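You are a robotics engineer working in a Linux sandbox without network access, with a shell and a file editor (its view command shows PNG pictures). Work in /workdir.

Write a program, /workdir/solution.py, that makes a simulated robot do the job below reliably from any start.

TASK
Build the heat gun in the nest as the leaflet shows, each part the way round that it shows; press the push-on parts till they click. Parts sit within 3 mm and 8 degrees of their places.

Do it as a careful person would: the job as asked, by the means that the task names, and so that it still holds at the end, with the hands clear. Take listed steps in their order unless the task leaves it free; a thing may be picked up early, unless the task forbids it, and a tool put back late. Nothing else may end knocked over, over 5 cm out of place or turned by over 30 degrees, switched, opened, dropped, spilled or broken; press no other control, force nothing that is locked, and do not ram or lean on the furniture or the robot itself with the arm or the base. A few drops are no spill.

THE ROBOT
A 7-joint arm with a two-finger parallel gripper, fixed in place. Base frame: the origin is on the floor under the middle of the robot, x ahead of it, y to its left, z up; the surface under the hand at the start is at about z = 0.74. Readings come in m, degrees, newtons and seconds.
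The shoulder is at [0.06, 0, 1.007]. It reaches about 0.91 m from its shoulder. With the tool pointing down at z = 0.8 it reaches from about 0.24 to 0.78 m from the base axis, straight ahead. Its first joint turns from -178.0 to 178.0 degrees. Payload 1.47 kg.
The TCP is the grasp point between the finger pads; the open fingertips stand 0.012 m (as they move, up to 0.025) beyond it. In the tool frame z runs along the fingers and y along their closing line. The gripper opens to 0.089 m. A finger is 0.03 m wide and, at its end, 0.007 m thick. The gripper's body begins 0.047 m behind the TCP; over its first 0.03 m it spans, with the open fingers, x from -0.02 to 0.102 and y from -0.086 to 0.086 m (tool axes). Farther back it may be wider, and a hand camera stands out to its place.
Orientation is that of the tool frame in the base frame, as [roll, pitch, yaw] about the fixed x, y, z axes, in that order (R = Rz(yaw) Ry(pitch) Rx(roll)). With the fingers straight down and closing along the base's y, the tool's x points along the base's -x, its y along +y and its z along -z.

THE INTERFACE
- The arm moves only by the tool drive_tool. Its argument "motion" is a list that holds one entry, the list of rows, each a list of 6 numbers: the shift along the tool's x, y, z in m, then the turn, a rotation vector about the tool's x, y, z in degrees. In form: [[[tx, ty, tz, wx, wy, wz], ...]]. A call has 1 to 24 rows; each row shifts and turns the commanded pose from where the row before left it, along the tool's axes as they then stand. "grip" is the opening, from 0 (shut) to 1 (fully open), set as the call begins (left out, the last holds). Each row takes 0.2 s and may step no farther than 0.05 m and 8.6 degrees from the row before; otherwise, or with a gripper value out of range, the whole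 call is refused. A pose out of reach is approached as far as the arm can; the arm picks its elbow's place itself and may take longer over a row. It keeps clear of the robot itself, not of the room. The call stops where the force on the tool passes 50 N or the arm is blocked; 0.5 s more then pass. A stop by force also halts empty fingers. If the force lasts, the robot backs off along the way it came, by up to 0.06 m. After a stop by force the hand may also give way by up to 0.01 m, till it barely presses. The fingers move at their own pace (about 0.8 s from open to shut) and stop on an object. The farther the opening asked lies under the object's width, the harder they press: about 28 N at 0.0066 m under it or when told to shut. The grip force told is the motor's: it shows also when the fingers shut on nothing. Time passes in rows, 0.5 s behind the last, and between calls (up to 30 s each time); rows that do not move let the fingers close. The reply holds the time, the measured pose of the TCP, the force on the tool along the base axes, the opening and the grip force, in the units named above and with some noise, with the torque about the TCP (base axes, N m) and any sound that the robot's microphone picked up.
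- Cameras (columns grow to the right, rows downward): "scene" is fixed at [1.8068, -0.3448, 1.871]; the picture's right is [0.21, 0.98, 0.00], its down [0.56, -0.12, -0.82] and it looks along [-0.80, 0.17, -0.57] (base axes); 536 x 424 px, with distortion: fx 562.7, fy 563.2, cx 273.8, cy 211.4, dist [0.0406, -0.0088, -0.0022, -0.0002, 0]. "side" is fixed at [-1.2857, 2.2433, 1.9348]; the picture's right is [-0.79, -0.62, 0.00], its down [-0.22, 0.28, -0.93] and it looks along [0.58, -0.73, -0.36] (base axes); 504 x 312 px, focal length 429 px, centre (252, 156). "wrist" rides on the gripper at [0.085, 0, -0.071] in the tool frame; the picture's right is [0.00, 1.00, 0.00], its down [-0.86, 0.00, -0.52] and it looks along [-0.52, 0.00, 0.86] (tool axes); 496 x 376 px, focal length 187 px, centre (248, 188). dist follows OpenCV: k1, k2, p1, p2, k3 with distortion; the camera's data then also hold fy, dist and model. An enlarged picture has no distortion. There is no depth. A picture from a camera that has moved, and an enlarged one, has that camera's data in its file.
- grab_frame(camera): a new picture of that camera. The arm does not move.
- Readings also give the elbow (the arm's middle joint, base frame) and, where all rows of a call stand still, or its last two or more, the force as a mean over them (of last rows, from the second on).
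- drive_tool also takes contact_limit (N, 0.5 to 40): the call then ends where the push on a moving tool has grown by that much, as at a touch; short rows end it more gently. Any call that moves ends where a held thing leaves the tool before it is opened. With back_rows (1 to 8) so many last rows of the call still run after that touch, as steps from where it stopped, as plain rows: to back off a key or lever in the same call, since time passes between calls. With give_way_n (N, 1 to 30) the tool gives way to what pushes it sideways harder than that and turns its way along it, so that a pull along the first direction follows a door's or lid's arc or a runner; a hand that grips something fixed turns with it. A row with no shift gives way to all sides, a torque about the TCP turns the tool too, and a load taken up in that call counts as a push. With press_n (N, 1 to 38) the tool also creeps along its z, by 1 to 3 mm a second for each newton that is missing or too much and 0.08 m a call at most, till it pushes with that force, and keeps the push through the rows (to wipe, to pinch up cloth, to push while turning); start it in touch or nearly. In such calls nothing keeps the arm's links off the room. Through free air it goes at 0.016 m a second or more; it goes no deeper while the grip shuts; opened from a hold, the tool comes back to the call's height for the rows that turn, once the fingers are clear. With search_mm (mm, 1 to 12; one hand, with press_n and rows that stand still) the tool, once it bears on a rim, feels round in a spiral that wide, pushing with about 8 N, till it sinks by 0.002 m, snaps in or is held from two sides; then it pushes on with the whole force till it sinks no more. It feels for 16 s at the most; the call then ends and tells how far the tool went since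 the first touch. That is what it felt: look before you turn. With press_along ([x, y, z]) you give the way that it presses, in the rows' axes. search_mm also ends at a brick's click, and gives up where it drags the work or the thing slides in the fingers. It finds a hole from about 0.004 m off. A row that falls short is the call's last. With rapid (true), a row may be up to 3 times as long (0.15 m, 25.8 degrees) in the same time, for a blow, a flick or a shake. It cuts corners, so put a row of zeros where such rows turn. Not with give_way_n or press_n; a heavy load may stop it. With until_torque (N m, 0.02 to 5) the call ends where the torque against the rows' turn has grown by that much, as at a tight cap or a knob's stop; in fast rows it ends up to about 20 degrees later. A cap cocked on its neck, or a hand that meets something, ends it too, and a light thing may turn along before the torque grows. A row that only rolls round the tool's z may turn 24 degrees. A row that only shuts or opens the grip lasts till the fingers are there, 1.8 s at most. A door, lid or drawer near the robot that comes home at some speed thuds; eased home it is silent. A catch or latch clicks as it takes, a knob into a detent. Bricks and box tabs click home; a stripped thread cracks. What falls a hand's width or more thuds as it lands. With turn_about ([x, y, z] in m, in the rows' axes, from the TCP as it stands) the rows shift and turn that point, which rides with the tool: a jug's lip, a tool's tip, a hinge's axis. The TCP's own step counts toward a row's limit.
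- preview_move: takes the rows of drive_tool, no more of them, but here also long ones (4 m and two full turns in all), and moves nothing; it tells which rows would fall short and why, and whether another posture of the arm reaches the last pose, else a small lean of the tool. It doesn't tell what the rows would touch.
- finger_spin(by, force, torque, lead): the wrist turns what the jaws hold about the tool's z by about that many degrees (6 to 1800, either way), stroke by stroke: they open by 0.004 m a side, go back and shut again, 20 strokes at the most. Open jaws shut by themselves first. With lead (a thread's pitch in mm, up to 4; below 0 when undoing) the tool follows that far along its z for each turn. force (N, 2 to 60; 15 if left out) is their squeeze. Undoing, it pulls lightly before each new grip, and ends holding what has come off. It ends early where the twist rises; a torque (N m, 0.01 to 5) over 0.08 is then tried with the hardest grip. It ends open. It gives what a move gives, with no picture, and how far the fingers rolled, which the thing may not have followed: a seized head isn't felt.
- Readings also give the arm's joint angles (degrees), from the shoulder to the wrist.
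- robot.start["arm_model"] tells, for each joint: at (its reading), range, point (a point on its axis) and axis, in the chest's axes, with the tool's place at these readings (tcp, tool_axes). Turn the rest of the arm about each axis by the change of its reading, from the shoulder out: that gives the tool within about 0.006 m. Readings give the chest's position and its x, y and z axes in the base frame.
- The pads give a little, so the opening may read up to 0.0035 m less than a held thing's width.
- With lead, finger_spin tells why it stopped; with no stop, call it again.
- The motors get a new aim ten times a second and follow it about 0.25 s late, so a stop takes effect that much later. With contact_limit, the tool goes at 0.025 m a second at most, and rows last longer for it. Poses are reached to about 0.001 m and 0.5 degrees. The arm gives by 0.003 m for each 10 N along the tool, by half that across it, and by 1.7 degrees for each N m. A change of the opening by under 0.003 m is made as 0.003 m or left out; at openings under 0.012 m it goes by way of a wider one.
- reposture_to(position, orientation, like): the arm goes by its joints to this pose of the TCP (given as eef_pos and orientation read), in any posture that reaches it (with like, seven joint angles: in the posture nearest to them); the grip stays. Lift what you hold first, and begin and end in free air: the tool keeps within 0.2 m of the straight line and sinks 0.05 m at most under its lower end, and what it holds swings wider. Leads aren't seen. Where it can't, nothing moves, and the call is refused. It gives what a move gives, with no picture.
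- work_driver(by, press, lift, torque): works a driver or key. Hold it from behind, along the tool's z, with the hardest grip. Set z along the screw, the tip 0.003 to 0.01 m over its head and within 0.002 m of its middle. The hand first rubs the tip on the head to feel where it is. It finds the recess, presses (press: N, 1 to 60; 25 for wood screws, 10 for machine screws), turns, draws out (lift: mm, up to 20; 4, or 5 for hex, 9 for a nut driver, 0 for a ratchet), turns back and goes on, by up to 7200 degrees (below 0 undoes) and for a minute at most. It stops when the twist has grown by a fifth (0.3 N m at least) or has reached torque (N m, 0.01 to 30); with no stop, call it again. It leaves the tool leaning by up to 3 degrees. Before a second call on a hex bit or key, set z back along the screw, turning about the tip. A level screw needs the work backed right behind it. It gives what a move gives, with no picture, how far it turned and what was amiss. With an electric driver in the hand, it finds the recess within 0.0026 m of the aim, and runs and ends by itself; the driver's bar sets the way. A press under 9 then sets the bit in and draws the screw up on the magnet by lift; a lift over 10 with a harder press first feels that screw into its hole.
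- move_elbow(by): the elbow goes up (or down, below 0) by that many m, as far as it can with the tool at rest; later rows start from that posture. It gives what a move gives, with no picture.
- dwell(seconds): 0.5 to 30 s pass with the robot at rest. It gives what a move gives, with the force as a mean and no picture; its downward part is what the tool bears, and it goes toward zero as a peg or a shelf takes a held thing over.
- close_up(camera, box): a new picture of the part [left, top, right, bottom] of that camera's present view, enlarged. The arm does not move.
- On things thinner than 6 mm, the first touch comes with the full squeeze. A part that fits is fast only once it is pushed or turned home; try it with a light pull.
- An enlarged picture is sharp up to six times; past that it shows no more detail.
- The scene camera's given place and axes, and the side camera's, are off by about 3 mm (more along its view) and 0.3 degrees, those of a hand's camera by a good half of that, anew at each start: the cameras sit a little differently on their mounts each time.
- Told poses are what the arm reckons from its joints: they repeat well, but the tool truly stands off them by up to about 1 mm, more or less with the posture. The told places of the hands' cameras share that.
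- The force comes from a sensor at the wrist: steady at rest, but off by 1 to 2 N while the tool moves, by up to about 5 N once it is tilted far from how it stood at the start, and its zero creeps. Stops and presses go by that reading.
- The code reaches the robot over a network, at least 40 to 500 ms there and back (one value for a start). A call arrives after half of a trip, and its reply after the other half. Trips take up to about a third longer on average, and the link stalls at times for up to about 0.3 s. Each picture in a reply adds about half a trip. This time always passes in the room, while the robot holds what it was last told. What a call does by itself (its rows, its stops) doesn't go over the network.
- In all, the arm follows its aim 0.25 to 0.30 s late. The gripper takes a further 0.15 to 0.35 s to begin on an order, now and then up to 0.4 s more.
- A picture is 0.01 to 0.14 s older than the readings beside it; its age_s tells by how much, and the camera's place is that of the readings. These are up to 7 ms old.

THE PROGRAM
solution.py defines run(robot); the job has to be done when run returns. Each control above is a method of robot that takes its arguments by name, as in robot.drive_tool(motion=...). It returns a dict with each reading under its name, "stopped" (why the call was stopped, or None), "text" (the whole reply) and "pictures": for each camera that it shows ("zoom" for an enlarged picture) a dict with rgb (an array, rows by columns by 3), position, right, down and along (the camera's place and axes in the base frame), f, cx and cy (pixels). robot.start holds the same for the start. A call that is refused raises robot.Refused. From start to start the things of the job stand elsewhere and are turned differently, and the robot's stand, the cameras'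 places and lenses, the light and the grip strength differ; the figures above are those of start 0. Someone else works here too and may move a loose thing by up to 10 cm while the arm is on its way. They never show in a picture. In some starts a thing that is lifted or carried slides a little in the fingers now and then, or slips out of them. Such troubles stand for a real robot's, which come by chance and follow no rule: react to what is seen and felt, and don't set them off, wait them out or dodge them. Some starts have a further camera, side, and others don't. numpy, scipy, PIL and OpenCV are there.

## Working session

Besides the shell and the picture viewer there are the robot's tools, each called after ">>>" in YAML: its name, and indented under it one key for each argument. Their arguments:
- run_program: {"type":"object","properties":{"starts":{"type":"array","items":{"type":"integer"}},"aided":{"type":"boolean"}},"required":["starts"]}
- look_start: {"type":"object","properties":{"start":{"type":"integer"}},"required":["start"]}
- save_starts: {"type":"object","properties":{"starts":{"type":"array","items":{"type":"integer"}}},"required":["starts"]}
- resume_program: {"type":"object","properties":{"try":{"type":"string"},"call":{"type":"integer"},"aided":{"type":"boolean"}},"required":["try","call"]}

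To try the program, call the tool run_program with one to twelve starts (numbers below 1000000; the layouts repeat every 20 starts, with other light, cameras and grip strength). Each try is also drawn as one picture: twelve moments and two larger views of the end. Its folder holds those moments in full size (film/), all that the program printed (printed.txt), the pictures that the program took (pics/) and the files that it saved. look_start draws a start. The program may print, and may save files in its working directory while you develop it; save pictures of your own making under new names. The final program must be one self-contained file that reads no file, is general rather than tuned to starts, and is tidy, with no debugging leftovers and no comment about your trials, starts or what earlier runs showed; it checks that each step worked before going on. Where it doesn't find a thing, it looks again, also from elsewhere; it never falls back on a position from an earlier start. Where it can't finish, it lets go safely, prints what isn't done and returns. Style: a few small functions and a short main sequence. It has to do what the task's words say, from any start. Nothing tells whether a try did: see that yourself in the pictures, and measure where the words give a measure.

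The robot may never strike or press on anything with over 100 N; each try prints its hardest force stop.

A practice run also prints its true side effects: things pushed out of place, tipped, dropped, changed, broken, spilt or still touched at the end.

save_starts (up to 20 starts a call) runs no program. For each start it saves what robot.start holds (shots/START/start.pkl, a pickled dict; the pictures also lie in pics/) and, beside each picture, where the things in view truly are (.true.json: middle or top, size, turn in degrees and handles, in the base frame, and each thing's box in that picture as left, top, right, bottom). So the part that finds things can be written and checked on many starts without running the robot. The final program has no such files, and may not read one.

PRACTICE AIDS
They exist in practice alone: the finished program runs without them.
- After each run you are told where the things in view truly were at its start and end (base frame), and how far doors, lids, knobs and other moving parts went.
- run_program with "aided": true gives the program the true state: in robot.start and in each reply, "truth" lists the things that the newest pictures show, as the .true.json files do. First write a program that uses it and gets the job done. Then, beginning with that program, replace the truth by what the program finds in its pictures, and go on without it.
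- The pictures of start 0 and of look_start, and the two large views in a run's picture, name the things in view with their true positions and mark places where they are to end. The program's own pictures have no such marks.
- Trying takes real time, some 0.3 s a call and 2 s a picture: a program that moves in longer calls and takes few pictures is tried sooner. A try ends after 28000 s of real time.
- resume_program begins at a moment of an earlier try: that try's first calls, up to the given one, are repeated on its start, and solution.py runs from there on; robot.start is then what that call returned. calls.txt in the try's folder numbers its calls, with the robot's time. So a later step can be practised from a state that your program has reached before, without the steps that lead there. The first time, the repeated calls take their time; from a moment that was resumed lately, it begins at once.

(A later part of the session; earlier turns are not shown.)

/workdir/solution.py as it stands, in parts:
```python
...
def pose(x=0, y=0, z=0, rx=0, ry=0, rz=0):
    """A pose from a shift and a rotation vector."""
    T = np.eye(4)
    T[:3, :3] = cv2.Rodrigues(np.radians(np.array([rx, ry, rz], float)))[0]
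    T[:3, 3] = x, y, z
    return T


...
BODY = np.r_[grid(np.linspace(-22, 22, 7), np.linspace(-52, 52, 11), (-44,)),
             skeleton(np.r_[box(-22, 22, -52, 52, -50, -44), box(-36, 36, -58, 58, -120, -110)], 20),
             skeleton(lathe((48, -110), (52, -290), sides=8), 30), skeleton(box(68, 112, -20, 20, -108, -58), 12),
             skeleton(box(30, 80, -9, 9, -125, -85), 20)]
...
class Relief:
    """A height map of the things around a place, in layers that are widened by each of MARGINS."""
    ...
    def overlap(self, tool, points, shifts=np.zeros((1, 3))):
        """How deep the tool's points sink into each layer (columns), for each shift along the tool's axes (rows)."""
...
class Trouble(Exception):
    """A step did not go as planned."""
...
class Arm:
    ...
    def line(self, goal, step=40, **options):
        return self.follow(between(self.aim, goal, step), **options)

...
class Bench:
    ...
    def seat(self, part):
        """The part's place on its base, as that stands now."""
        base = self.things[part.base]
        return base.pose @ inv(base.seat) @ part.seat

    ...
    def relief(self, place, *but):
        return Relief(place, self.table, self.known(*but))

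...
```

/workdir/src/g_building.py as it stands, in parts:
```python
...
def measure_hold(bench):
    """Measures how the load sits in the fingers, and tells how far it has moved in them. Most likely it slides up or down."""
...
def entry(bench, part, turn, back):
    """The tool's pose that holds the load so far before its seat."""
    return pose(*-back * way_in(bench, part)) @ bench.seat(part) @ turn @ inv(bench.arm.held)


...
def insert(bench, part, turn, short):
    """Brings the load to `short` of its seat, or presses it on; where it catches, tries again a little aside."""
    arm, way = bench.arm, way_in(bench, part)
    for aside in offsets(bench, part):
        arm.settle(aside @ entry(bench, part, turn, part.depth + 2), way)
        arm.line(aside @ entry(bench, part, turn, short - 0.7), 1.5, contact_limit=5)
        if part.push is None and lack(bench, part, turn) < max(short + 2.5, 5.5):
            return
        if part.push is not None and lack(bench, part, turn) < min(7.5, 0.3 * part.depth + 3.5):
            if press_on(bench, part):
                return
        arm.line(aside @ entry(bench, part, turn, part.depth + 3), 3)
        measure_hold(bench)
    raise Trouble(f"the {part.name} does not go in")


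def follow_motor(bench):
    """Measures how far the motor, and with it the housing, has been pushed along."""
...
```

```bash
cd /workdir; cat src/f_finding.py
```

```text
# ---------------------------------------------------------------- finding things

TILES = (310, 270), (530, 330), (760, 360)
HEADROOM = 108
SURE = 0.36


class Bench:
    """The table, what is known of the things on it, and the ways to look at them."""

    def __init__(self, arm):
        self.arm, self.table, self.top = arm, 740, None
        self.leaflet, self.nest, self.rack = fixtures()
        self.parts = gun_parts()
        self.inner, self.outer = self.parts[:12], self.parts[12:]
        self.things = {thing.name: thing for thing in [self.leaflet, self.nest, self.rack, *self.parts]}

    def known(self, *but):
        """Shapes and poses of all that has been found and is not in the hand."""
        return [(thing.shape, thing.pose) for thing in self.things.values() if thing.pose is not None and thing not in (self.arm.load, *but)]

    def shift(self, thing, T):
        """Gives a thing a new pose; the parts that are seated on it follow."""
        thing.pose = T
        for part in self.parts:
            if part.seated and part.base == thing.name:
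                self.shift(part, self.seat(part))

    def seat(self, part):
        """The part's place on its base, as that stands now."""
        base = self.things[part.base]
        return base.pose @ inv(base.seat) @ part.seat

    def sits(self, part, T, within):
        """Whether a pose lies within so many mm, and five more degrees, of the part's place."""
        seats = [self.seat(part) @ U for U in part.alike]
        tilt = min(angle(T[:3, 2], seat[:3, 2]) if part.turns == ROUND else norm(unpose(inv(T) @ seat)[3:]) for seat in seats)
        return tilt < within + 5 and norm(apply(T - seats[0], part.shape.centre)) < within

    def relief(self, place, *but):
        return Relief(place, self.table, self.known(*but))

    def bulk(self):
        """Points on the hand and on what it holds, in the tool's frame."""
        load = [apply(self.arm.held, self.arm.load.shape.corners)] if self.arm.load else []
        return np.concatenate([hand(self.arm.gap), *load])

    def skyline(self, points):
        """How high things may stand near these points. A loose one may have been moved by 10 cm."""
        height = self.table
        for thing in self.things.values():
            if thing.pose is not None and thing not in (self.arm.load, self.leaflet):
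                loose = thing in self.parts and not thing.seated and thing.name not in RACK_PLACES
                near = norm(points[:, :2] - thing.centre[:2], axis=1) < thing.shape.radius + (100 if loose else 30)
                height = np.maximum(height, near * apply(thing.pose, thing.shape.corners)[:, 2].max())
        return height

    def raised(self, tool, barely=False):
        """The pose, lifted till it clears all that lies on the table."""
        points = apply(tool, self.bulk())
        floor = self.skyline(points) + 14 if barely else self.table + HEADROOM
        return pose(z=max(0, (floor - points[:, 2]).max())) @ tool

    def leaflet_room(self, tool):
        if self.leaflet.pose is None:
            return np.inf
        planes = self.leaflet.shape.faces[-1] @ inv(self.leaflet.pose)
        return (apply(tool, self.bulk()) @ planes[:, :3].T + planes[:, 3]).max(1).min()

    def route(self, goal, farthest):
        """Poses that lead up, round the shoulder at no more than a distance, and down to the goal. A load is carried low and slowly."""
        shoulder, laden, ends = self.arm.shoulder, self.arm.load is not None, []
        pace = 0.4 if laden else 1
        for tool, lean_and_twist in (self.arm.tool, self.arm.twist_posture()), (goal, posture(goal, self.arm.shoulder)):
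            arm = tool[:3, 3] - shoulder
            level = min(self.arm.tool[2, 3], goal[2, 3]) if laden else self.raised(tool)[2, 3]
            ends.append(np.r_[min(norm(arm[:2]), farthest), bearing(arm), level - shoulder[2], lean_and_twist])
        change = np.abs(ends[1] - ends[0])
        count = int(max(norm(change[:3] * [1, 10, 1]) / 36, (change[1] + norm(change[3:])) / 7.2) / pace) + 2
        arc = [from_posture(shoulder + apply(pose(rz=azimuth), [r, 0, z]), rest, shoulder) for r, azimuth, z, *rest in np.linspace(*ends, count)]
        keys = [self.arm.aim, *[self.raised(T, barely=laden) for T in (self.arm.aim, *arc, goal)], goal]
        return [T for a, b in zip(keys, keys[1:]) for T in between(a, b, 40 * pace)]

    def travel(self, goal, gap=None):
        """Goes to a pose, past the leaflet. The fingers take up a new opening only once they are clear of everything."""
        options, clear = {}, self.raised(self.arm.aim)
        if gap and abs(gap - self.arm.gap) > 1:
            options = {"grip": min(1, float(gap) / FULL_GAP)}
            if clear[2, 3] > self.arm.aim[2, 3] + 15:
                self.arm.line(clear)
        routes = [self.route(goal, farthest) for farthest in (900, 600, 520, 440)]
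        if not self.arm.follow(max(routes, key=lambda route: min(25, *map(self.leaflet_room, route))), **options):
            raise Trouble("the arm was stopped on its way")

    def straighten(self):
        """Unwinds the arm, high over the table, if it has wound up."""
        if abs(self.arm.reply["joint angles"][2]) > 50:
            out = unit((self.arm.tool[:3, 3] - self.arm.shoulder) * [1, 1, 0])
            self.travel(from_posture(np.r_[(self.arm.shoulder + 400 * out)[:2], self.table + 300], (0, 0, 0), self.arm.shoulder))
            self.arm.unwind()

    def overlook(self, point, twists=(0, 60, -60, 120, -120), height=200, aside=0):
        """Brings the camera over a point of the table, or so far aside of it, as well as the arm can."""
        def cost(tool):
            return strain(self.raised(tool), self.arm.shoulder) + max(0, 30 - self.leaflet_room(self.raised(tool)))
        tools = [from_posture(np.r_[point[:2], self.table], (0, lean, twist), self.arm.shoulder) for lean in (0, 15, -15, -30) for twist in twists]
        tools = [pose(*height * unit(Z - aslant * tool[:3, 2])) @ tool @ pose(*aside * X - CAMERA) for tool in tools for aslant in (0, 9)]
        with suppress(Trouble):
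            self.travel(self.raised(min(tools, key=cost)), FULL_GAP)

    def scan(self, shift=0):
        """Wide views and enlarged tiles of the whole table."""
        views = []
        self.straighten()
        for azimuth in np.arange(90, -91, -30) * np.sign(bearing(self.arm.tool[:3, 3] - self.arm.shoulder) + 0.1) + shift:
            station = pose(*self.arm.shoulder[:2], self.table, rz=azimuth)
            self.travel(station @ pose(580, 0, 430, ry=-25) @ DOWN @ pose(*-CAMERA), FULL_GAP)
            views.append([self.arm.view(), *[self.arm.view(apply(station, r * X), size) for r, size in TILES]])
        wide, tiles = [row[0] for row in views], [tile for row in views for tile in row[1:]]
        self.arm.wood = wood_colour(tiles)
        for view in wide + tiles:
            view.wood = self.arm.wood
        self.top = table_top(tiles, self.table)
        return wide, tiles

    def on_table(self, point, margin=0):
        column, row = np.clip(apply(inv(GROUND), point)[:2], 0, np.array(self.top.shape[::-1]) - 1).astype(int)
        return grown(self.top, -margin - 1)[row, column]

    def free_spots(self, part):
        """Places on the table with room around them, the handiest first."""
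        taken = ~self.top.astype(bool) * np.uint8(1)
        for shape, T in *self.known(part), (MUZZLE_ROOM, self.nest.pose):
            cv2.fillConvexPoly(taken, cv2.convexHull(apply(inv(GROUND) @ T, shape.corners)[:, :2].astype(np.int32)), 1)
        room = cv2.distanceTransform(1 - taken, cv2.DIST_L2, 5)[::5, ::5].T.ravel() * GROUND[0, 0]
        spots = apply(pose(z=self.table) @ GROUND, grid(range(0, taken.shape[1], 5), range(0, taken.shape[0], 5)))
        merit = (np.minimum(room, part.shape.radius + 60) - 0.15 * np.abs(norm((spots - self.arm.shoulder)[:, :2], axis=1) - 420)
                 - 0.03 * norm(spots - part.centre, axis=1))
        merit[room < 0.7 * part.shape.radius + 20] = -np.inf
        while merit.max() > -np.inf:
            yield spots[merit.argmax()]
            merit[norm(spots - spots[merit.argmax()], axis=1) < 100] = -np.inf

    def spots(self, views, eager=False):
        """Where the views show something on the table that is not known yet; if eager, one of them is enough."""
        groups = [[view] for view in views] if eager else [views]
        cells = np.any([unknown_cells(group, self.table, self.known()) for group in groups], axis=0)
        return [(spot, radius) for spot, radius in patches(cells, self.table) if norm(spot - self.arm.shoulder) < 950]

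    def find_large(self, thing, wide, tiles):
        """Looks for a large thing around the patches of its colour."""
        found = []
        for spot, _ in patches(ground(tiles, self.table, self.known(), thing.colour) & self.top, self.table)[:4]:
            view = min(wide, key=lambda view: norm(view.eye - spot))
            rough, first = recognise(thing, view, thing.rests[:1], spot, 0.9 * thing.shape.radius, self.known())
            if rough is not None and self.on_table(apply(rough, thing.shape.centre)):
                for reach in 5, 10:
                    T, score = fit(thing.shape, rough, [tile for tile in tiles if tile.shows(thing.shape, rough)] or [view], FLAT, reach, self.known())
                    found.append((T, 0.3 * first + 0.7 * score))
        T, score = max(found, key=lambda entry: entry[1], default=(None, 0))
        thing.pose = T if score > SURE else None

    def find_rack(self, wide, tiles):
        """Looks for the rack with the parts that it holds."""
        load = [solid for name, place in RACK_PLACES.items() for solid in placed(place, *self.things[name].shape.solids)]
        full = Thing("full rack", "brown", Shape(self.rack.shape.solids[0], *load, bulk=self.rack.shape.solids[1:], step=2.5))
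        self.find_large(full, wide, tiles)
        if full.pose is not None:
            self.rack.pose = full.pose
            for name, place in RACK_PLACES.items():
                self.things[name].pose = full.pose @ place

    def calibrate(self):
        """Measures the nest, the table's height and the camera's mount."""
        views, finger_views = [], []
        for twist in 120, 40, -40, -120:
            self.overlook(self.nest.centre, [twist], 230)
            views += [self.arm.view(apply(self.nest.pose, point), 130) for point in ([25, 0, -25], [139, 0, -25], [60, -155, -25])]
            finger_views.append(self.arm.view(self.arm.tool[:3, 3], 90))
        self.nest.pose, self.arm.mount = calibrate(self.nest.shape, self.nest.pose, views, finger_views)
        self.table = self.nest.pose[2, 3] - NEST_HEIGHT

    def identify(self, spots, attempt):
        """Looks closely at each spot and shares the spots out among the missing parts, less choosy with each attempt."""
        missing = [part for part in self.parts if part.pose is None]
        found = []
        for spot, radius in sorted(spots, key=lambda entry: bearing(entry[0])):
            self.overlook(spot)
            view = self.arm.view(spot, 2 * radius + 70)
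            if any(norm(other - spot) < radius + 15 for other, _ in self.spots([view])):
                found.append([recognise(part, view, part.rests[:1 if attempt < 2 else None], spot, radius + 10, self.known()) for part in missing])
        if found:
            for i, j in zip(*linear_sum_assignment([[score ** 2 for _, score in row] for row in found], maximize=True)):
                if found[i][j][1] > (1.4 - 0.2 * attempt) * SURE:
                    missing[j].pose = found[i][j][0]

    def examine(self, part, spot, radius, hint):
        """Looks from four sides how a part lies near a spot, be it askew or on top of others. None if it is not there."""
        views, reach, others = [], part.shape.radius + radius, self.known()
        for twist in np.array([135, 45, -45, -135]) * np.sign(self.arm.twist_posture()[2] + 0.1):
            self.overlook(spot, [twist], 170 + reach, 90)
            views.append(self.arm.view(spot, 2 * reach + 10))
        flat, _ = recognise(part, views[1], part.rests, np.r_[spot[:2], self.table], radius, others)
        T, score = fit_tumbled(part, views, [hint, flat], others)
        if score < (1.3 if part.large else 1.8) * SURE:
            T, score = fit_tumbled(part, views, [T, *tumbled_guesses(part, views, spot, radius)], others)
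        if radius > 15 and not part.large and score > 0.9 * SURE:
            return self.examine(part, apply(T, part.shape.centre), 15, T)
        return T if score > 1.3 * SURE else None

    def leads(self, part, hints):
        """Spots near which a lost part may lie, each with a radius; the likeliest come first."""
        def strays(views, eager):
            return sorted([(spot + 15 * Z, radius) for spot, radius in self.spots(views, eager)], key=lambda entry: norm(entry[0] - middle))[:5]

        if norm(apply(hints[0] - self.seat(part), part.shape.centre)) < part.depth + 40:
            yield apply(hints[0] + self.seat(part), part.shape.centre) / 2, 35
        for middle in [apply(hint, part.shape.centre) for hint in hints]:
            self.overlook(middle, height=200 + part.shape.radius)
            yield from strays([self.arm.view(middle, 2 * part.shape.radius + 240)], False)
            yield np.r_[middle[:2], self.table + 35], 65
        for shift in 0, 15:
            yield from strays(self.scan(shift)[1], shift > 0)
            for spot in *apply(self.nest.pose, grid((30, 140), (10, -80, -160), (-20,))), *apply(self.rack.pose, grid((-45, 45), (0,), (25,))):
                yield spot + shift * (X + 2 * Z), 70

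    def find_again(self, part, hints):
        """Looks for a part near the poses where it was last known, and else all over the table, the nest and the rack."""
        was, part.pose = part.pose, None
        try:
            sightings = (self.examine(part, spot, radius, was) for spot, radius in self.leads(part, [was, *hints]))
            found = next((T for T in sightings if T is not None), None)
        finally:
            part.pose = was
        if found is None:
            raise Hopeless(f"the {part.name} is not to be found")
        centre = apply(found, part.shape.centre)
        flat = pose(*centre[:2], self.table) @ settled(part.shape, found)
        part.seated = norm(centre - part.centre) < 12 if part.seated else (part.push is None or part.clicked) and self.sits(part, found, 3)
        self.shift(part, flat if norm(apply(flat - found, part.shape.corners), axis=1).max() < 2.5 else found)

    def find_missing(self, attempt):
        wide, tiles = self.scan((0, 15, -8)[attempt])
        for thing in self.leaflet, self.nest, self.things["lower half"], self.things["upper half"]:
            if thing.pose is None:
                self.find_large(thing, wide, tiles)
        if self.rack.pose is None:
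            self.find_rack(wide, tiles)
        if self.leaflet.pose is not None and self.nest.pose is not None:
            if np.allclose(self.arm.mount, pose()):
                self.calibrate()
            self.identify(self.spots(tiles, eager=attempt > 0), attempt)

    def survey(self):
        """Finds whatever is missing, looking again from other places if need be."""
        for attempt in range(3):
            with suppress(Trouble):
                self.find_missing(attempt)
            missing = [name for name, thing in self.things.items() if thing.pose is None]
            if not missing:
                return
        raise Hopeless("not found: " + ", ".join(missing))
```

```bash
cd /workdir; cp -r src dev/src_ctx12a; python - <<'EOF'
p='src/g_building.py'
s=open(p).read()
old="""        arm.line(aside @ entry(bench, part, turn, part.depth + 3), 3)
        measure_hold(bench)
    raise Trouble(f"the {part.name} does not go in")
"""
new="""        arm.line(aside @ entry(bench, part, turn, part.depth + 3), 3)
        measure_hold(bench)
        if bench.relief(bench.seat(part)[:3, 3]).overlap(entry(bench, part, turn, short), BODY)[0, 0] > 4:
            raise Trouble(f"the {part.name} is held so that the hand is in the way")
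    raise Trouble(f"the {part.name} does not go in")
"""
assert s.count(old)==1
open(p,'w').write(s.replace(old,new))
EOF
cat src/*.py > solution.py; python -m py_compile solution.py && cp solution.py dev/final_058.py; python -m pyflakes solution.py 2>/dev/null | head; python -c "
import importlib.util,sys
spec=importlib.util.spec_from_file_location('s','solution.py'); m=importlib.util.module_from_spec(spec); spec.loader.exec_module(m)
import numpy as np
r=m.Relief(np.array([400,0,760.]),740,[])
print(r.overlap(m.pose(400,0,700)@m.DOWN,m.BODY)[0,0], r.overlap(m.pose(400,0,800)@m.DOWN,m.BODY)[0,0])
"; free -m
```

```text
-4.0 -5.0
               total        used        free      shared  buff/cache   available
Mem:            3984         461        3350          13         456        3523
Swap:              0           0           0
```

>>> run_program:
  starts: [107,108,109,110,111,112,115,122]

```text
start 107: the program ran to its end; ended at 1799 s after 755 calls; force stops 0; side effects: none; picture: runs/058_start107/film.png
truly, at the start (base frame, m): lower housing half middle [0.415, -0.279, 0.758], turned -86.0 degrees; air grille middle [0.624, -0.487, 0.774], turned -8.0 degrees; vane ring middle [0.617, -0.53, 0.774], turned -11.0 degrees; heater cartridge middle [0.692, -0.481, 0.772], turned -15.0 degrees; fan motor middle [0.6, -0.212, 0.767], turned -28.0 degrees; ceramic cutout middle [0.34, 0.017, 0.754], turned -11.0 degrees; trigger switch middle [0.697, 0.182, 0.754], turned -53.0 degrees; speed board middle [0.506, 0.104, 0.754], turned -177.0 degrees; block capacitor middle [0.424, 0.121, 0.754], turned -12.0 degrees; mains inlet middle [0.605, 0.172, 0.755], turned 1.0 degrees; trigger middle [0.68, 0.076, 0.751], turned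 169.0 degrees; fan wheel middle [0.583, -0.289, 0.748], turned -73.0 degrees; upper housing half middle [0.505, 0.387, 0.759], turned -115.0 degrees; heat shield middle [0.635, -0.421, 0.778], turned -99.0 degrees; spot nozzle middle [0.682, -0.278, 0.755], turned 95.0 degrees; grip pad middle [0.325, -0.468, 0.745], turned 47.0 degrees
truly, at the end (base frame, m): lower housing half middle [0.495, -0.045, 0.783], turned -90.0 degrees; trigger middle [0.493, -0.046, 0.793], turned -102.0 degrees; upper housing half middle [0.495, -0.045, 0.813], turned -90.0 degrees; heat shield middle [0.565, -0.147, 0.793], turned 114.0 degrees; spot nozzle middle [0.565, -0.201, 0.793], turned 0.0 degrees; grip pad middle [0.477, -0.023, 0.819], turned 90.0 degrees; heat knob middle [0.565, -0.026, 0.83], turned -23.0 degrees; leaflet middle [0.851, -0.131, 0.873], turned -92.0 degrees
Mishap with the motor: the motor is not where it was.
Mishap with the switch: the switch has left the fingers.

start 108: the program ran to its end; ended at 1461 s after 738 calls; force stops 0; side effects: none; picture: runs/058_start108/film.png
truly, at the start (base frame, m): lower housing half middle [0.367, -0.052, 0.758], turned -89.0 degrees; air grille middle [0.545, -0.232, 0.774], turned 10.0 degrees; vane ring middle [0.552, -0.275, 0.774], turned 7.0 degrees; heater cartridge middle [0.608, -0.205, 0.772], turned 3.0 degrees; fan motor middle [0.283, 0.084, 0.767], turned -104.0 degrees; ceramic cutout middle [0.425, 0.31, 0.754], turned 80.0 degrees; trigger switch middle [0.285, 0.222, 0.754], turned 89.0 degrees; speed board middle [0.601, 0.309, 0.754], turned 78.0 degrees; block capacitor middle [0.281, 0.17, 0.754], turned 129.0 degrees; mains inlet middle [0.298, 0.509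, 0.755], turned 135.0 degrees; trigger middle [0.308, 0.297, 0.751], turned -97.0 degrees; fan wheel middle [0.342, -0.387, 0.748], turned 133.0 degrees; upper housing half middle [0.481, 0.45, 0.759], turned -81.0 degrees; heat shield middle [0.536, -0.165, 0.778], turned -81.0 degrees; spot nozzle middle [0.551, -0.029, 0.755], turned 75.0 degrees; grip pad middle [0.303, -0.212, 0.745], turned 15.0 degrees
truly, at the end (base frame, m): lower housing half middle [0.444, 0.154, 0.783], turned -90.0 degrees; trigger middle [0.442, 0.154, 0.793], turned -105.0 degrees; upper housing half middle [0.444, 0.154, 0.813], turned -90.0 degrees; heat shield middle [0.514, 0.052, 0.793], turned 27.0 degrees; spot nozzle middle [0.514, -0.001, 0.792], turned -1.0 degrees; grip pad middle [0.427, 0.176, 0.819], turned 90.0 degrees; heat knob middle [0.515, 0.174, 0.83], turned -118.0 degrees; leaflet middle [0.748, 0.21, 0.873], turned -93.0 degrees; parts rest middle [0.572, -0.213, 0.751], turned -82.0 degrees

start 109: the program ran to its end; ended at 1680 s after 739 calls; force stops 1, the hardest at 50 N; side effects: none; picture: runs/058_start109/film.png
truly, at the start (base frame, m): lower housing half middle [0.387, -0.228, 0.758], turned -91.0 degrees; air grille middle [0.564, -0.403, 0.774], turned -2.0 degrees; vane ring middle [0.561, -0.447, 0.774], turned -5.0 degrees; heater cartridge middle [0.63, -0.39, 0.772], turned -9.0 degrees; fan motor middle [0.531, -0.215, 0.767], turned -126.0 degrees; ceramic cutout middle [0.39, 0.162, 0.754], turned 6.0 degrees; trigger switch middle [0.624, 0.004, 0.754], turned 144.0 degrees; speed board middle [0.291, 0.342, 0.754], turned 4.0 degrees; block capacitor middle [0.537, 0.131, 0.754], turned -170.0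 degrees; mains inlet middle [0.442, 0.152, 0.755], turned 52.0 degrees; trigger middle [0.262, 0.094, 0.751], turned 98.0 degrees; fan wheel middle [0.622, -0.137, 0.748], turned 67.0 degrees; upper housing half middle [0.546, 0.346, 0.759], turned 73.0 degrees; heat shield middle [0.567, -0.336, 0.778], turned -93.0 degrees; spot nozzle middle [0.386, -0.444, 0.755], turned -162.0 degrees; grip pad middle [0.573, -0.562, 0.745], turned -56.0 degrees
truly, at the end (base frame, m): lower housing half middle [0.444, 0.005, 0.783], turned -90.0 degrees; air grille middle [0.515, 0.093, 0.793], turned -180.0 degrees; vane ring middle [0.513, 0.001, 0.793], turned 0.0 degrees; heater cartridge middle [0.514, -0.077, 0.794], turned 9.0 degrees; fan motor middle [0.514, 0.037, 0.793], turned 0.0 degrees; trigger switch middle [0.449, 0.029, 0.792], turned -106.0 degrees; speed board middle [0.412, 0.031, 0.792], turned -105.0 degrees; block capacitor middle [0.383, 0.039, 0.792], turned -105.0 degrees; mains inlet middle [0.362, 0.044, 0.793], turned -105.0 degrees; trigger middle [0.442, 0.004, 0.793], turned -102.0 degrees; fan wheel middle [0.514, 0.061, 0.793], turned 180.0 degrees; upper housing half middle [0.444, 0.005, 0.813], turned -90.0 degrees; heat shield middle [0.514, -0.097, 0.793], turned 121.0 degrees; spot nozzle middle [0.513, -0.151, 0.792], turned 0.0 degrees; grip pad middle [0.426, 0.027, 0.819], turned 90.0 degrees; heat knob middle [0.514, 0.024, 0.83], turned 180.0 degrees
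Mishap with the motor: the motor is not where it was.
Mishap with the fan wheel: the fan wheel is not where it was.

start 110: the program ran to its end; ended at 1674 s after 747 calls; force stops 0; side effects: none; picture: runs/058_start110/film.png
truly, at the start (base frame, m): lower housing half middle [0.47, -0.177, 0.758], turned -88.0 degrees; air grille middle [0.641, -0.378, 0.774], turned 3.0 degrees; vane ring middle [0.642, -0.422, 0.774], turned 0.0 degrees; heater cartridge middle [0.706, -0.359, 0.772], turned -3.0 degrees; fan motor middle [0.671, -0.125, 0.767], turned -3.0 degrees; ceramic cutout middle [0.599, 0.241, 0.754], turned 66.0 degrees; trigger switch middle [0.427, 0.289, 0.754], turned -99.0 degrees; speed board middle [0.375, -0.025, 0.754], turned -137.0 degrees; block capacitor middle [0.74, 0.047, 0.754], turned 176.0 degrees; mains inlet middle [0.516, 0.25, 0.755], turned 106.0 degrees; trigger middle [0.678, 0.26, 0.751], turned -61.0 degrees; fan wheel middle [0.801, -0.269, 0.748], turned 178.0 degrees; upper housing half middle [0.657, 0.437, 0.759], turned 165.0 degrees; heat shield middle [0.639, -0.311, 0.778], turned -88.0 degrees; spot nozzle middle [0.49, -0.441, 0.755], turned 156.0 degrees; grip pad middle [0.379, -0.349, 0.745], turned -129.0 degrees
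truly, at the end (base frame, m): lower housing half middle [0.545, 0.054, 0.783], turned -90.0 degrees; air grille middle [0.616, 0.142, 0.793], turned -179.0 degrees; trigger middle [0.543, 0.053, 0.793], turned -103.0 degrees; upper housing half middle [0.545, 0.054, 0.813], turned -90.0 degrees; heat shield middle [0.615, -0.048, 0.793], turned 131.0 degrees; spot nozzle middle [0.615, -0.101, 0.792], turned 0.0 degrees; grip pad middle [0.527, 0.076, 0.819], turned -90.0 degrees; heat knob middle [0.615, 0.073, 0.83], turned 23.0 degrees; leaflet middle [0.917, 0.023, 0.873], turned -95.0 degrees
Mishap with the trigger: the trigger is not where it was.
Mishap with the capacitor: the capacitor has left the fingers.

start 111: the program ran to its end; ended at 1952 s after 893 calls; force stops 0; side effects: none; picture: runs/058_start111/film.png
truly, at the start (base frame, m): lower housing half middle [0.417, -0.012, 0.758], turned -90.0 degrees; air grille middle [0.665, -0.21, 0.774], turned 19.0 degrees; vane ring middle [0.678, -0.252, 0.774], turned 16.0 degrees; heater cartridge middle [0.722, -0.173, 0.772], turned 12.0 degrees; fan motor middle [0.477, -0.26, 0.767], turned -18.0 degrees; ceramic cutout middle [0.318, 0.435, 0.754], turned 72.0 degrees; trigger switch middle [0.406, 0.397, 0.754], turned 154.0 degrees; speed board middle [0.67, 0.247, 0.754], turned 53.0 degrees; block capacitor middle [0.422, 0.656, 0.754], turned -156.0 degrees; mains inlet middle [0.446, 0.603, 0.755], turned 53.0 degrees; trigger middle [0.461, 0.465, 0.751], turned 117.0 degrees; fan wheel middle [0.422, -0.193, 0.748], turned 176.0 degrees; upper housing half middle [0.618, 0.513, 0.759], turned 77.0 degrees; heat shield middle [0.644, -0.146, 0.778],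 turned -72.0 degrees; grip pad middle [0.66, -0.024, 0.745], turned -8.0 degrees
truly, at the end (base frame, m): lower housing half middle [0.495, 0.204, 0.783], turned -90.0 degrees; trigger middle [0.494, 0.203, 0.793], turned -103.0 degrees; upper housing half middle [0.496, 0.204, 0.813], turned -90.0 degrees; heat shield middle [0.565, 0.101, 0.793], turned 24.0 degrees; spot nozzle middle [0.565, 0.049, 0.793], turned -1.0 degrees; grip pad middle [0.478, 0.226, 0.819], turned 90.0 degrees; heat knob middle [0.566, 0.223, 0.83], turned -157.0 degrees; leaflet middle [0.852, 0.153, 0.873], turned -79.0 degrees
Mishap with the lower half: the lower half is not where it was.
Mishap with the fan wheel: the lower half is not where it was.

start 112: the program ran to its end; ended at 1504 s after 733 calls; force stops 0; side effects: none; picture: runs/058_start112/film.png
truly, at the start (base frame, m): lower housing half middle [0.431, -0.129, 0.758], turned -89.0 degrees; air grille middle [0.621, -0.321, 0.774], turned 8.0 degrees; vane ring middle [0.626, -0.365, 0.774], turned 5.0 degrees; heater cartridge middle [0.685, -0.296, 0.772], turned 2.0 degrees; fan motor middle [0.568, -0.152, 0.767], turned -168.0 degrees; ceramic cutout middle [0.413, 0.466, 0.754], turned -40.0 degrees; trigger switch middle [0.363, 0.288, 0.754], turned -97.0 degrees; speed board middle [0.445, 0.561, 0.754], turned 115.0 degrees; block capacitor middle [0.334, 0.109, 0.754], turned -58.0 degrees; mains inlet middle [0.721, 0.216, 0.755], turned 154.0 degrees; trigger middle [0.403, 0.39, 0.751], turned -44.0 degrees; fan wheel middle [0.668, -0.458, 0.748], turned 92.0 degrees; upper housing half middle [0.622, 0.484, 0.759], turned 171.0 degrees; heat shield middle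 [0.613, -0.255, 0.778], turned -83.0 degrees; spot nozzle middle [0.667, -0.131, 0.755], turned 120.0 degrees; grip pad middle [0.464, -0.407, 0.745], turned 73.0 degrees
truly, at the end (base frame, m): lower housing half middle [0.494, 0.103, 0.783], turned -91.0 degrees; trigger middle [0.492, 0.103, 0.793], turned -104.0 degrees; upper housing half middle [0.494, 0.103, 0.813], turned -91.0 degrees; heat shield middle [0.563, 0.0, 0.793], turned 164.0 degrees; spot nozzle middle [0.562, -0.053, 0.793], turned -1.0 degrees; grip pad middle [0.477, 0.126, 0.819], turned 89.0 degrees; heat knob middle [0.565, 0.122, 0.83], turned 49.0 degrees; leaflet middle [0.859, 0.059, 0.873], turned -90.0 degrees

start 115: the program ran to its end; ended at 1445 s after 697 calls; force stops 0; side effects: none; picture: runs/058_start115/film.png
truly, at the start (base frame, m): lower housing half middle [0.37, -0.13, 0.758], turned -93.0 degrees; air grille middle [0.555, -0.334, 0.774], turned 12.0 degrees; vane ring middle [0.563, -0.377, 0.774], turned 9.0 degrees; heater cartridge middle [0.617, -0.304, 0.772], turned 5.0 degrees; fan motor middle [0.343, -0.266, 0.767], turned -7.0 degrees; ceramic cutout middle [0.599, 0.228, 0.754], turned 179.0 degrees; trigger switch middle [0.33, 0.31, 0.754], turned -125.0 degrees; speed board middle [0.475, 0.606, 0.754], turned 124.0 degrees; block capacitor middle [0.27, 0.413, 0.754], turned -151.0 degrees; mains inlet middle [0.377, 0.391, 0.755], turned 164.0 degrees; trigger middle [0.42, 0.518, 0.751], turned -115.0 degrees; fan wheel middle [0.611, 0.082, 0.748], turned 76.0 degrees; upper housing half middle [0.595, 0.421, 0.759], turned 86.0 degrees; heat shield middle [0.542, -0.268, 0.778], turned -79.0 degrees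; spot nozzle middle [0.651, -0.136, 0.755], turned 109.0 degrees; grip pad middle [0.436, -0.367, 0.745], turned -111.0 degrees
truly, at the end (base frame, m): lower housing half middle [0.444, 0.104, 0.783], turned -90.0 degrees; trigger middle [0.442, 0.104, 0.793], turned -103.0 degrees; upper housing half middle [0.444, 0.104, 0.813], turned -90.0 degrees; heat shield middle [0.514, 0.002, 0.793], turned 86.0 degrees; spot nozzle middle [0.514, -0.051, 0.792], turned -1.0 degrees; grip pad middle [0.426, 0.126, 0.819], turned -90.0 degrees; heat knob middle [0.514, 0.124, 0.83], turned 17.0 degrees; leaflet middle [0.821, 0.081, 0.873], turned -93.0 degrees

start 122: the program ran to its end; ended at 1523 s after 696 calls; force stops 0; side effects: none; picture: runs/058_start122/film.png
truly, at the start (base frame, m): lower housing half middle [0.448, 0.148, 0.758], turned -52.0 degrees; heater cartridge middle [0.778, 0.182, 0.772], turned 35.0 degrees; fan motor middle [0.648, -0.076, 0.767], turned 134.0 degrees; ceramic cutout middle [0.195, 0.253, 0.754], turned -149.0 degrees; trigger switch middle [0.146, 0.287, 0.754], turned 171.0 degrees; speed board middle [0.064, 0.495, 0.754], turned -160.0 degrees; block capacitor middle [0.138, 0.413, 0.754], turned 83.0 degrees; mains inlet middle [0.337, 0.558, 0.755], turned 140.0 degrees; upper housing half middle [0.215, 0.723, 0.759], turned 69.0 degrees; spot nozzle middle [0.588, 0.048, 0.755], turned -43.0 degrees; grip pad middle [0.614, -0.012, 0.745], turned 133.0 degrees; heat knob middle [0.619, 0.329, 0.747], turned -175.0 degrees
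truly, at the end (base frame, m): lower housing half middle [0.346, 0.353, 0.783], turned -45.0 degrees; trigger middle [0.345, 0.351, 0.793], turned -59.0 degrees; upper housing half middle [0.347, 0.353, 0.813], turned -45.0 degrees; heat shield middle [0.468, 0.331, 0.793], turned 136.0 degrees; spot nozzle middle [0.506, 0.293, 0.792], turned 45.0 degrees; grip pad middle [0.318, 0.356, 0.819], turned 135.0 degrees; heat knob middle [0.382, 0.416, 0.83], turned -161.0 degrees; leaflet middle [0.639, 0.567, 0.873], turned -50.0 degrees
```

```bash
cd /workdir; cmp solution.py dev/final_058.py && echo same; ls runs/058_start109; cat runs/058_start109/printed.txt; grep -n -i "force\b.*stop\|stopped\|50 N" runs/058_start109/calls.txt | head; head -5 runs/058_start109/calls.txt | cut -c1-300
```

```text
same
calls.txt
film
film.png
pics
printed.txt
solution.py
Mishap with the motor: the motor is not where it was.
Mishap with the fan wheel: the fan wheel is not where it was.
1 6.0 s drive_tool
2 8.7 s drive_tool
3 8.8 s close_up
4 8.9 s close_up
5 9.3 s close_up
```

View /workdir/runs/058_start109/film.png

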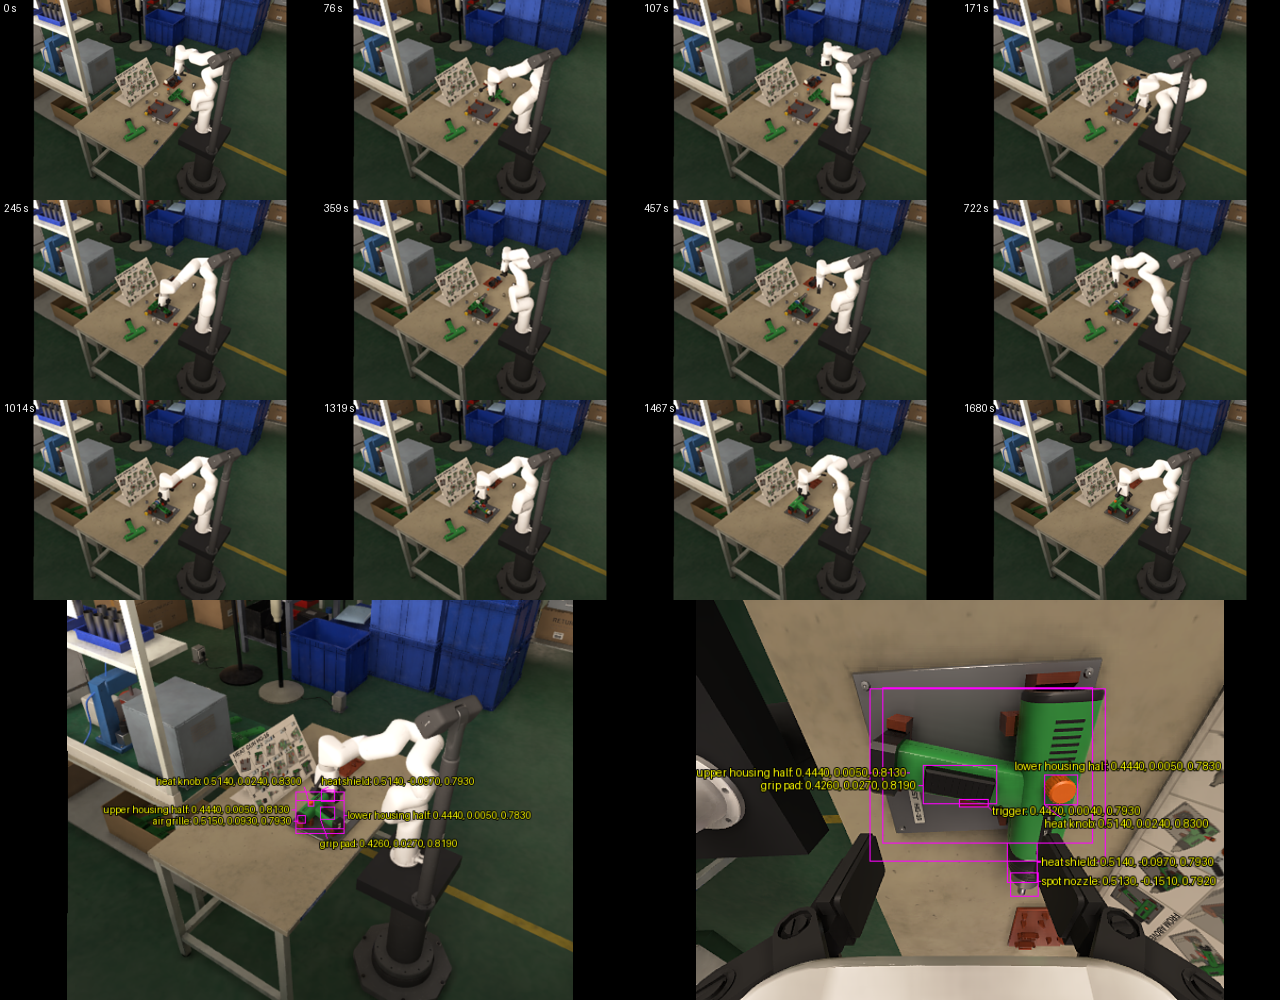

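```bash
cd /workdir; awk '{print $4,$5,$6,$7,$8}' runs/058_start109/calls.txt | sort | uniq -c | sort -rn | head; ls runs/058_start109/film runs/058_start109/pics | head -40; ls runs/058_start109/pics | wc -l; cat dev/sheet2.py; f=$(ls runs/058_start109/pics/*.json | sed -n 200p); cat $f | head -c 900
```

```text
    461 drive_tool    
    276 close_up    
      2 reposture_to    
runs/058_start109/film:
00_0s.png
01_76s.png
02_107s.png
03_171s.png
04_245s.png
05_359s.png
06_457s.png
07_722s.png
08_1014s.png
09_1319s.png
10_1467s.png
11_1680s.png

runs/058_start109/pics:
000_scene.json
000_scene.png
000_side.json
000_side.png
000_wrist.json
000_wrist.png
004_zoom.json
004_zoom.png
005_zoom.json
005_zoom.png
006_zoom.json
006_zoom.png
007_zoom.json
007_zoom.png
010_zoom.json
010_zoom.png
011_zoom.json
011_zoom.png
012_zoom.json
012_zoom.png
013_zoom.json
013_zoom.png
015_zoom.json
015_zoom.png
016_zoom.json
558
"""contact sheet of a single-file run: RUN first last [every]"""
import sys,glob,os
from PIL import Image, ImageDraw
run,a,b=sys.argv[1],int(sys.argv[2]),int(sys.argv[3]); ev=int(sys.argv[4]) if len(sys.argv)>4 else 1
fs=sorted((int(os.path.basename(f).split('_')[0]),f) for f in glob.glob(f'/workdir/runs/{run}/pics/*_zoom.png'))
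fs=[x for x in fs if a<=x[0]<=b][::ev]; C=9; W,H=210,160
out=Image.new('RGB',(W*C,H*((len(fs)+C-1)//C)))
for i,(n,f) in enumerate(fs):
    im=Image.open(f).resize((W,H)); ImageDraw.Draw(im).text((3,3),str(n),fill=(255,255,0)); out.paste(im,((i%C)*W,(i//C)*H))
out.save('/workdir/v/a.png'); print(len(fs))
{"position": [0.4541, 0.0201, 0.9128], "right": [-0.2581, -0.9662, -0.0028], "down": [-0.8363, 0.222, 0.5013], "along": [-0.4836, 0.1317, -0.8653], "f": 832.5, "cx": 246.7, "cy": 108.4, "age_s": 0.111}
```

```bash
cd /workdir; python dev/sheet2.py 058_start109 330 640 1; sed -n '215,345p' runs/058_start109/calls.txt | awk '{printf "%s:%s:%s ", $1,$2,substr($4,1,1)}'
```

```text
103
215:596.3:d 216:596.4:c 217:598.0:d 218:602.4:d 219:603.8:d 220:610.0:d 221:615.4:d 222:620.8:d 223:626.2:d 224:627.9:d 225:628.0:c 226:628.1:c 227:632.2:d 228:632.3:c 229:634.6:c 230:636.0:d 231:638.2:d 232:639.4:d 233:640.4:d 234:644.7:d 235:644.8:c 236:646.9:d 237:647.0:c 238:677.2:d 239:679.8:d 240:679.9:c 241:682.2:d 242:682.3:c 243:684.9:d 244:685.9:d 245:690.8:d 246:690.8:c 247:696.2:d 248:696.3:c 249:700.5:d 250:700.5:c 251:704.6:d 252:704.7:c 253:708.8:d 254:708.9:c 255:722.3:d 256:722.4:c 257:726.5:d 258:726.6:c 259:730.8:d 260:730.9:c 261:735.0:d 262:735.1:c 263:769.7:d 264:769.8:c 265:772.1:d 266:772.2:c 267:774.7:d 268:776.5:d 269:778.5:d 270:784.2:d 271:789.6:d 272:792.0:d 273:792.1:c 274:795.8:d 275:797.0:d 276:820.0:d 277:825.3:d 278:825.4:c 279:827.7:d 280:827.8:c 281:829.4:d 282:830.8:d 283:832.2:d 284:838.1:d 285:843.5:d 286:846.1:d 287:846.2:c 288:846.4:c 289:850.3:d 290:850.4:c 291:851.9:c 292:856.5:d 293:856.6:c 294:857.3:c 295:859.1:d 296:860.4:d 297:862.6:d 298:862.7:c 299:865.1:d 300:865.3:c 301:866.6:d 302:867.4:d 303:870.5:d 304:870.6:c 305:872.8:d 306:872.9:c 307:877.3:d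 308:880.8:d 309:886.4:d 310:887.8:d 311:889.2:d 312:891.5:d 313:894.4:d 314:895.2:d 315:900.0:d 316:900.1:c 317:902.3:d 318:902.4:c 319:908.6:d 320:910.3:d 321:912.1:d 322:913.3:d 323:914.3:d 324:916.8:d 325:916.9:c 326:919.0:d 327:919.1:c 328:923.5:d 329:923.6:c 330:925.7:d 331:925.8:c 332:933.2:d 333:933.3:c 334:936.1:d 335:936.2:c 336:939.1:d 337:942.1:d 338:943.3:d 339:949.0:d 340:954.4:d 341:956.8:d 342:956.9:c 343:957.1:c 344:960.5:d 345:960.6:c 
```

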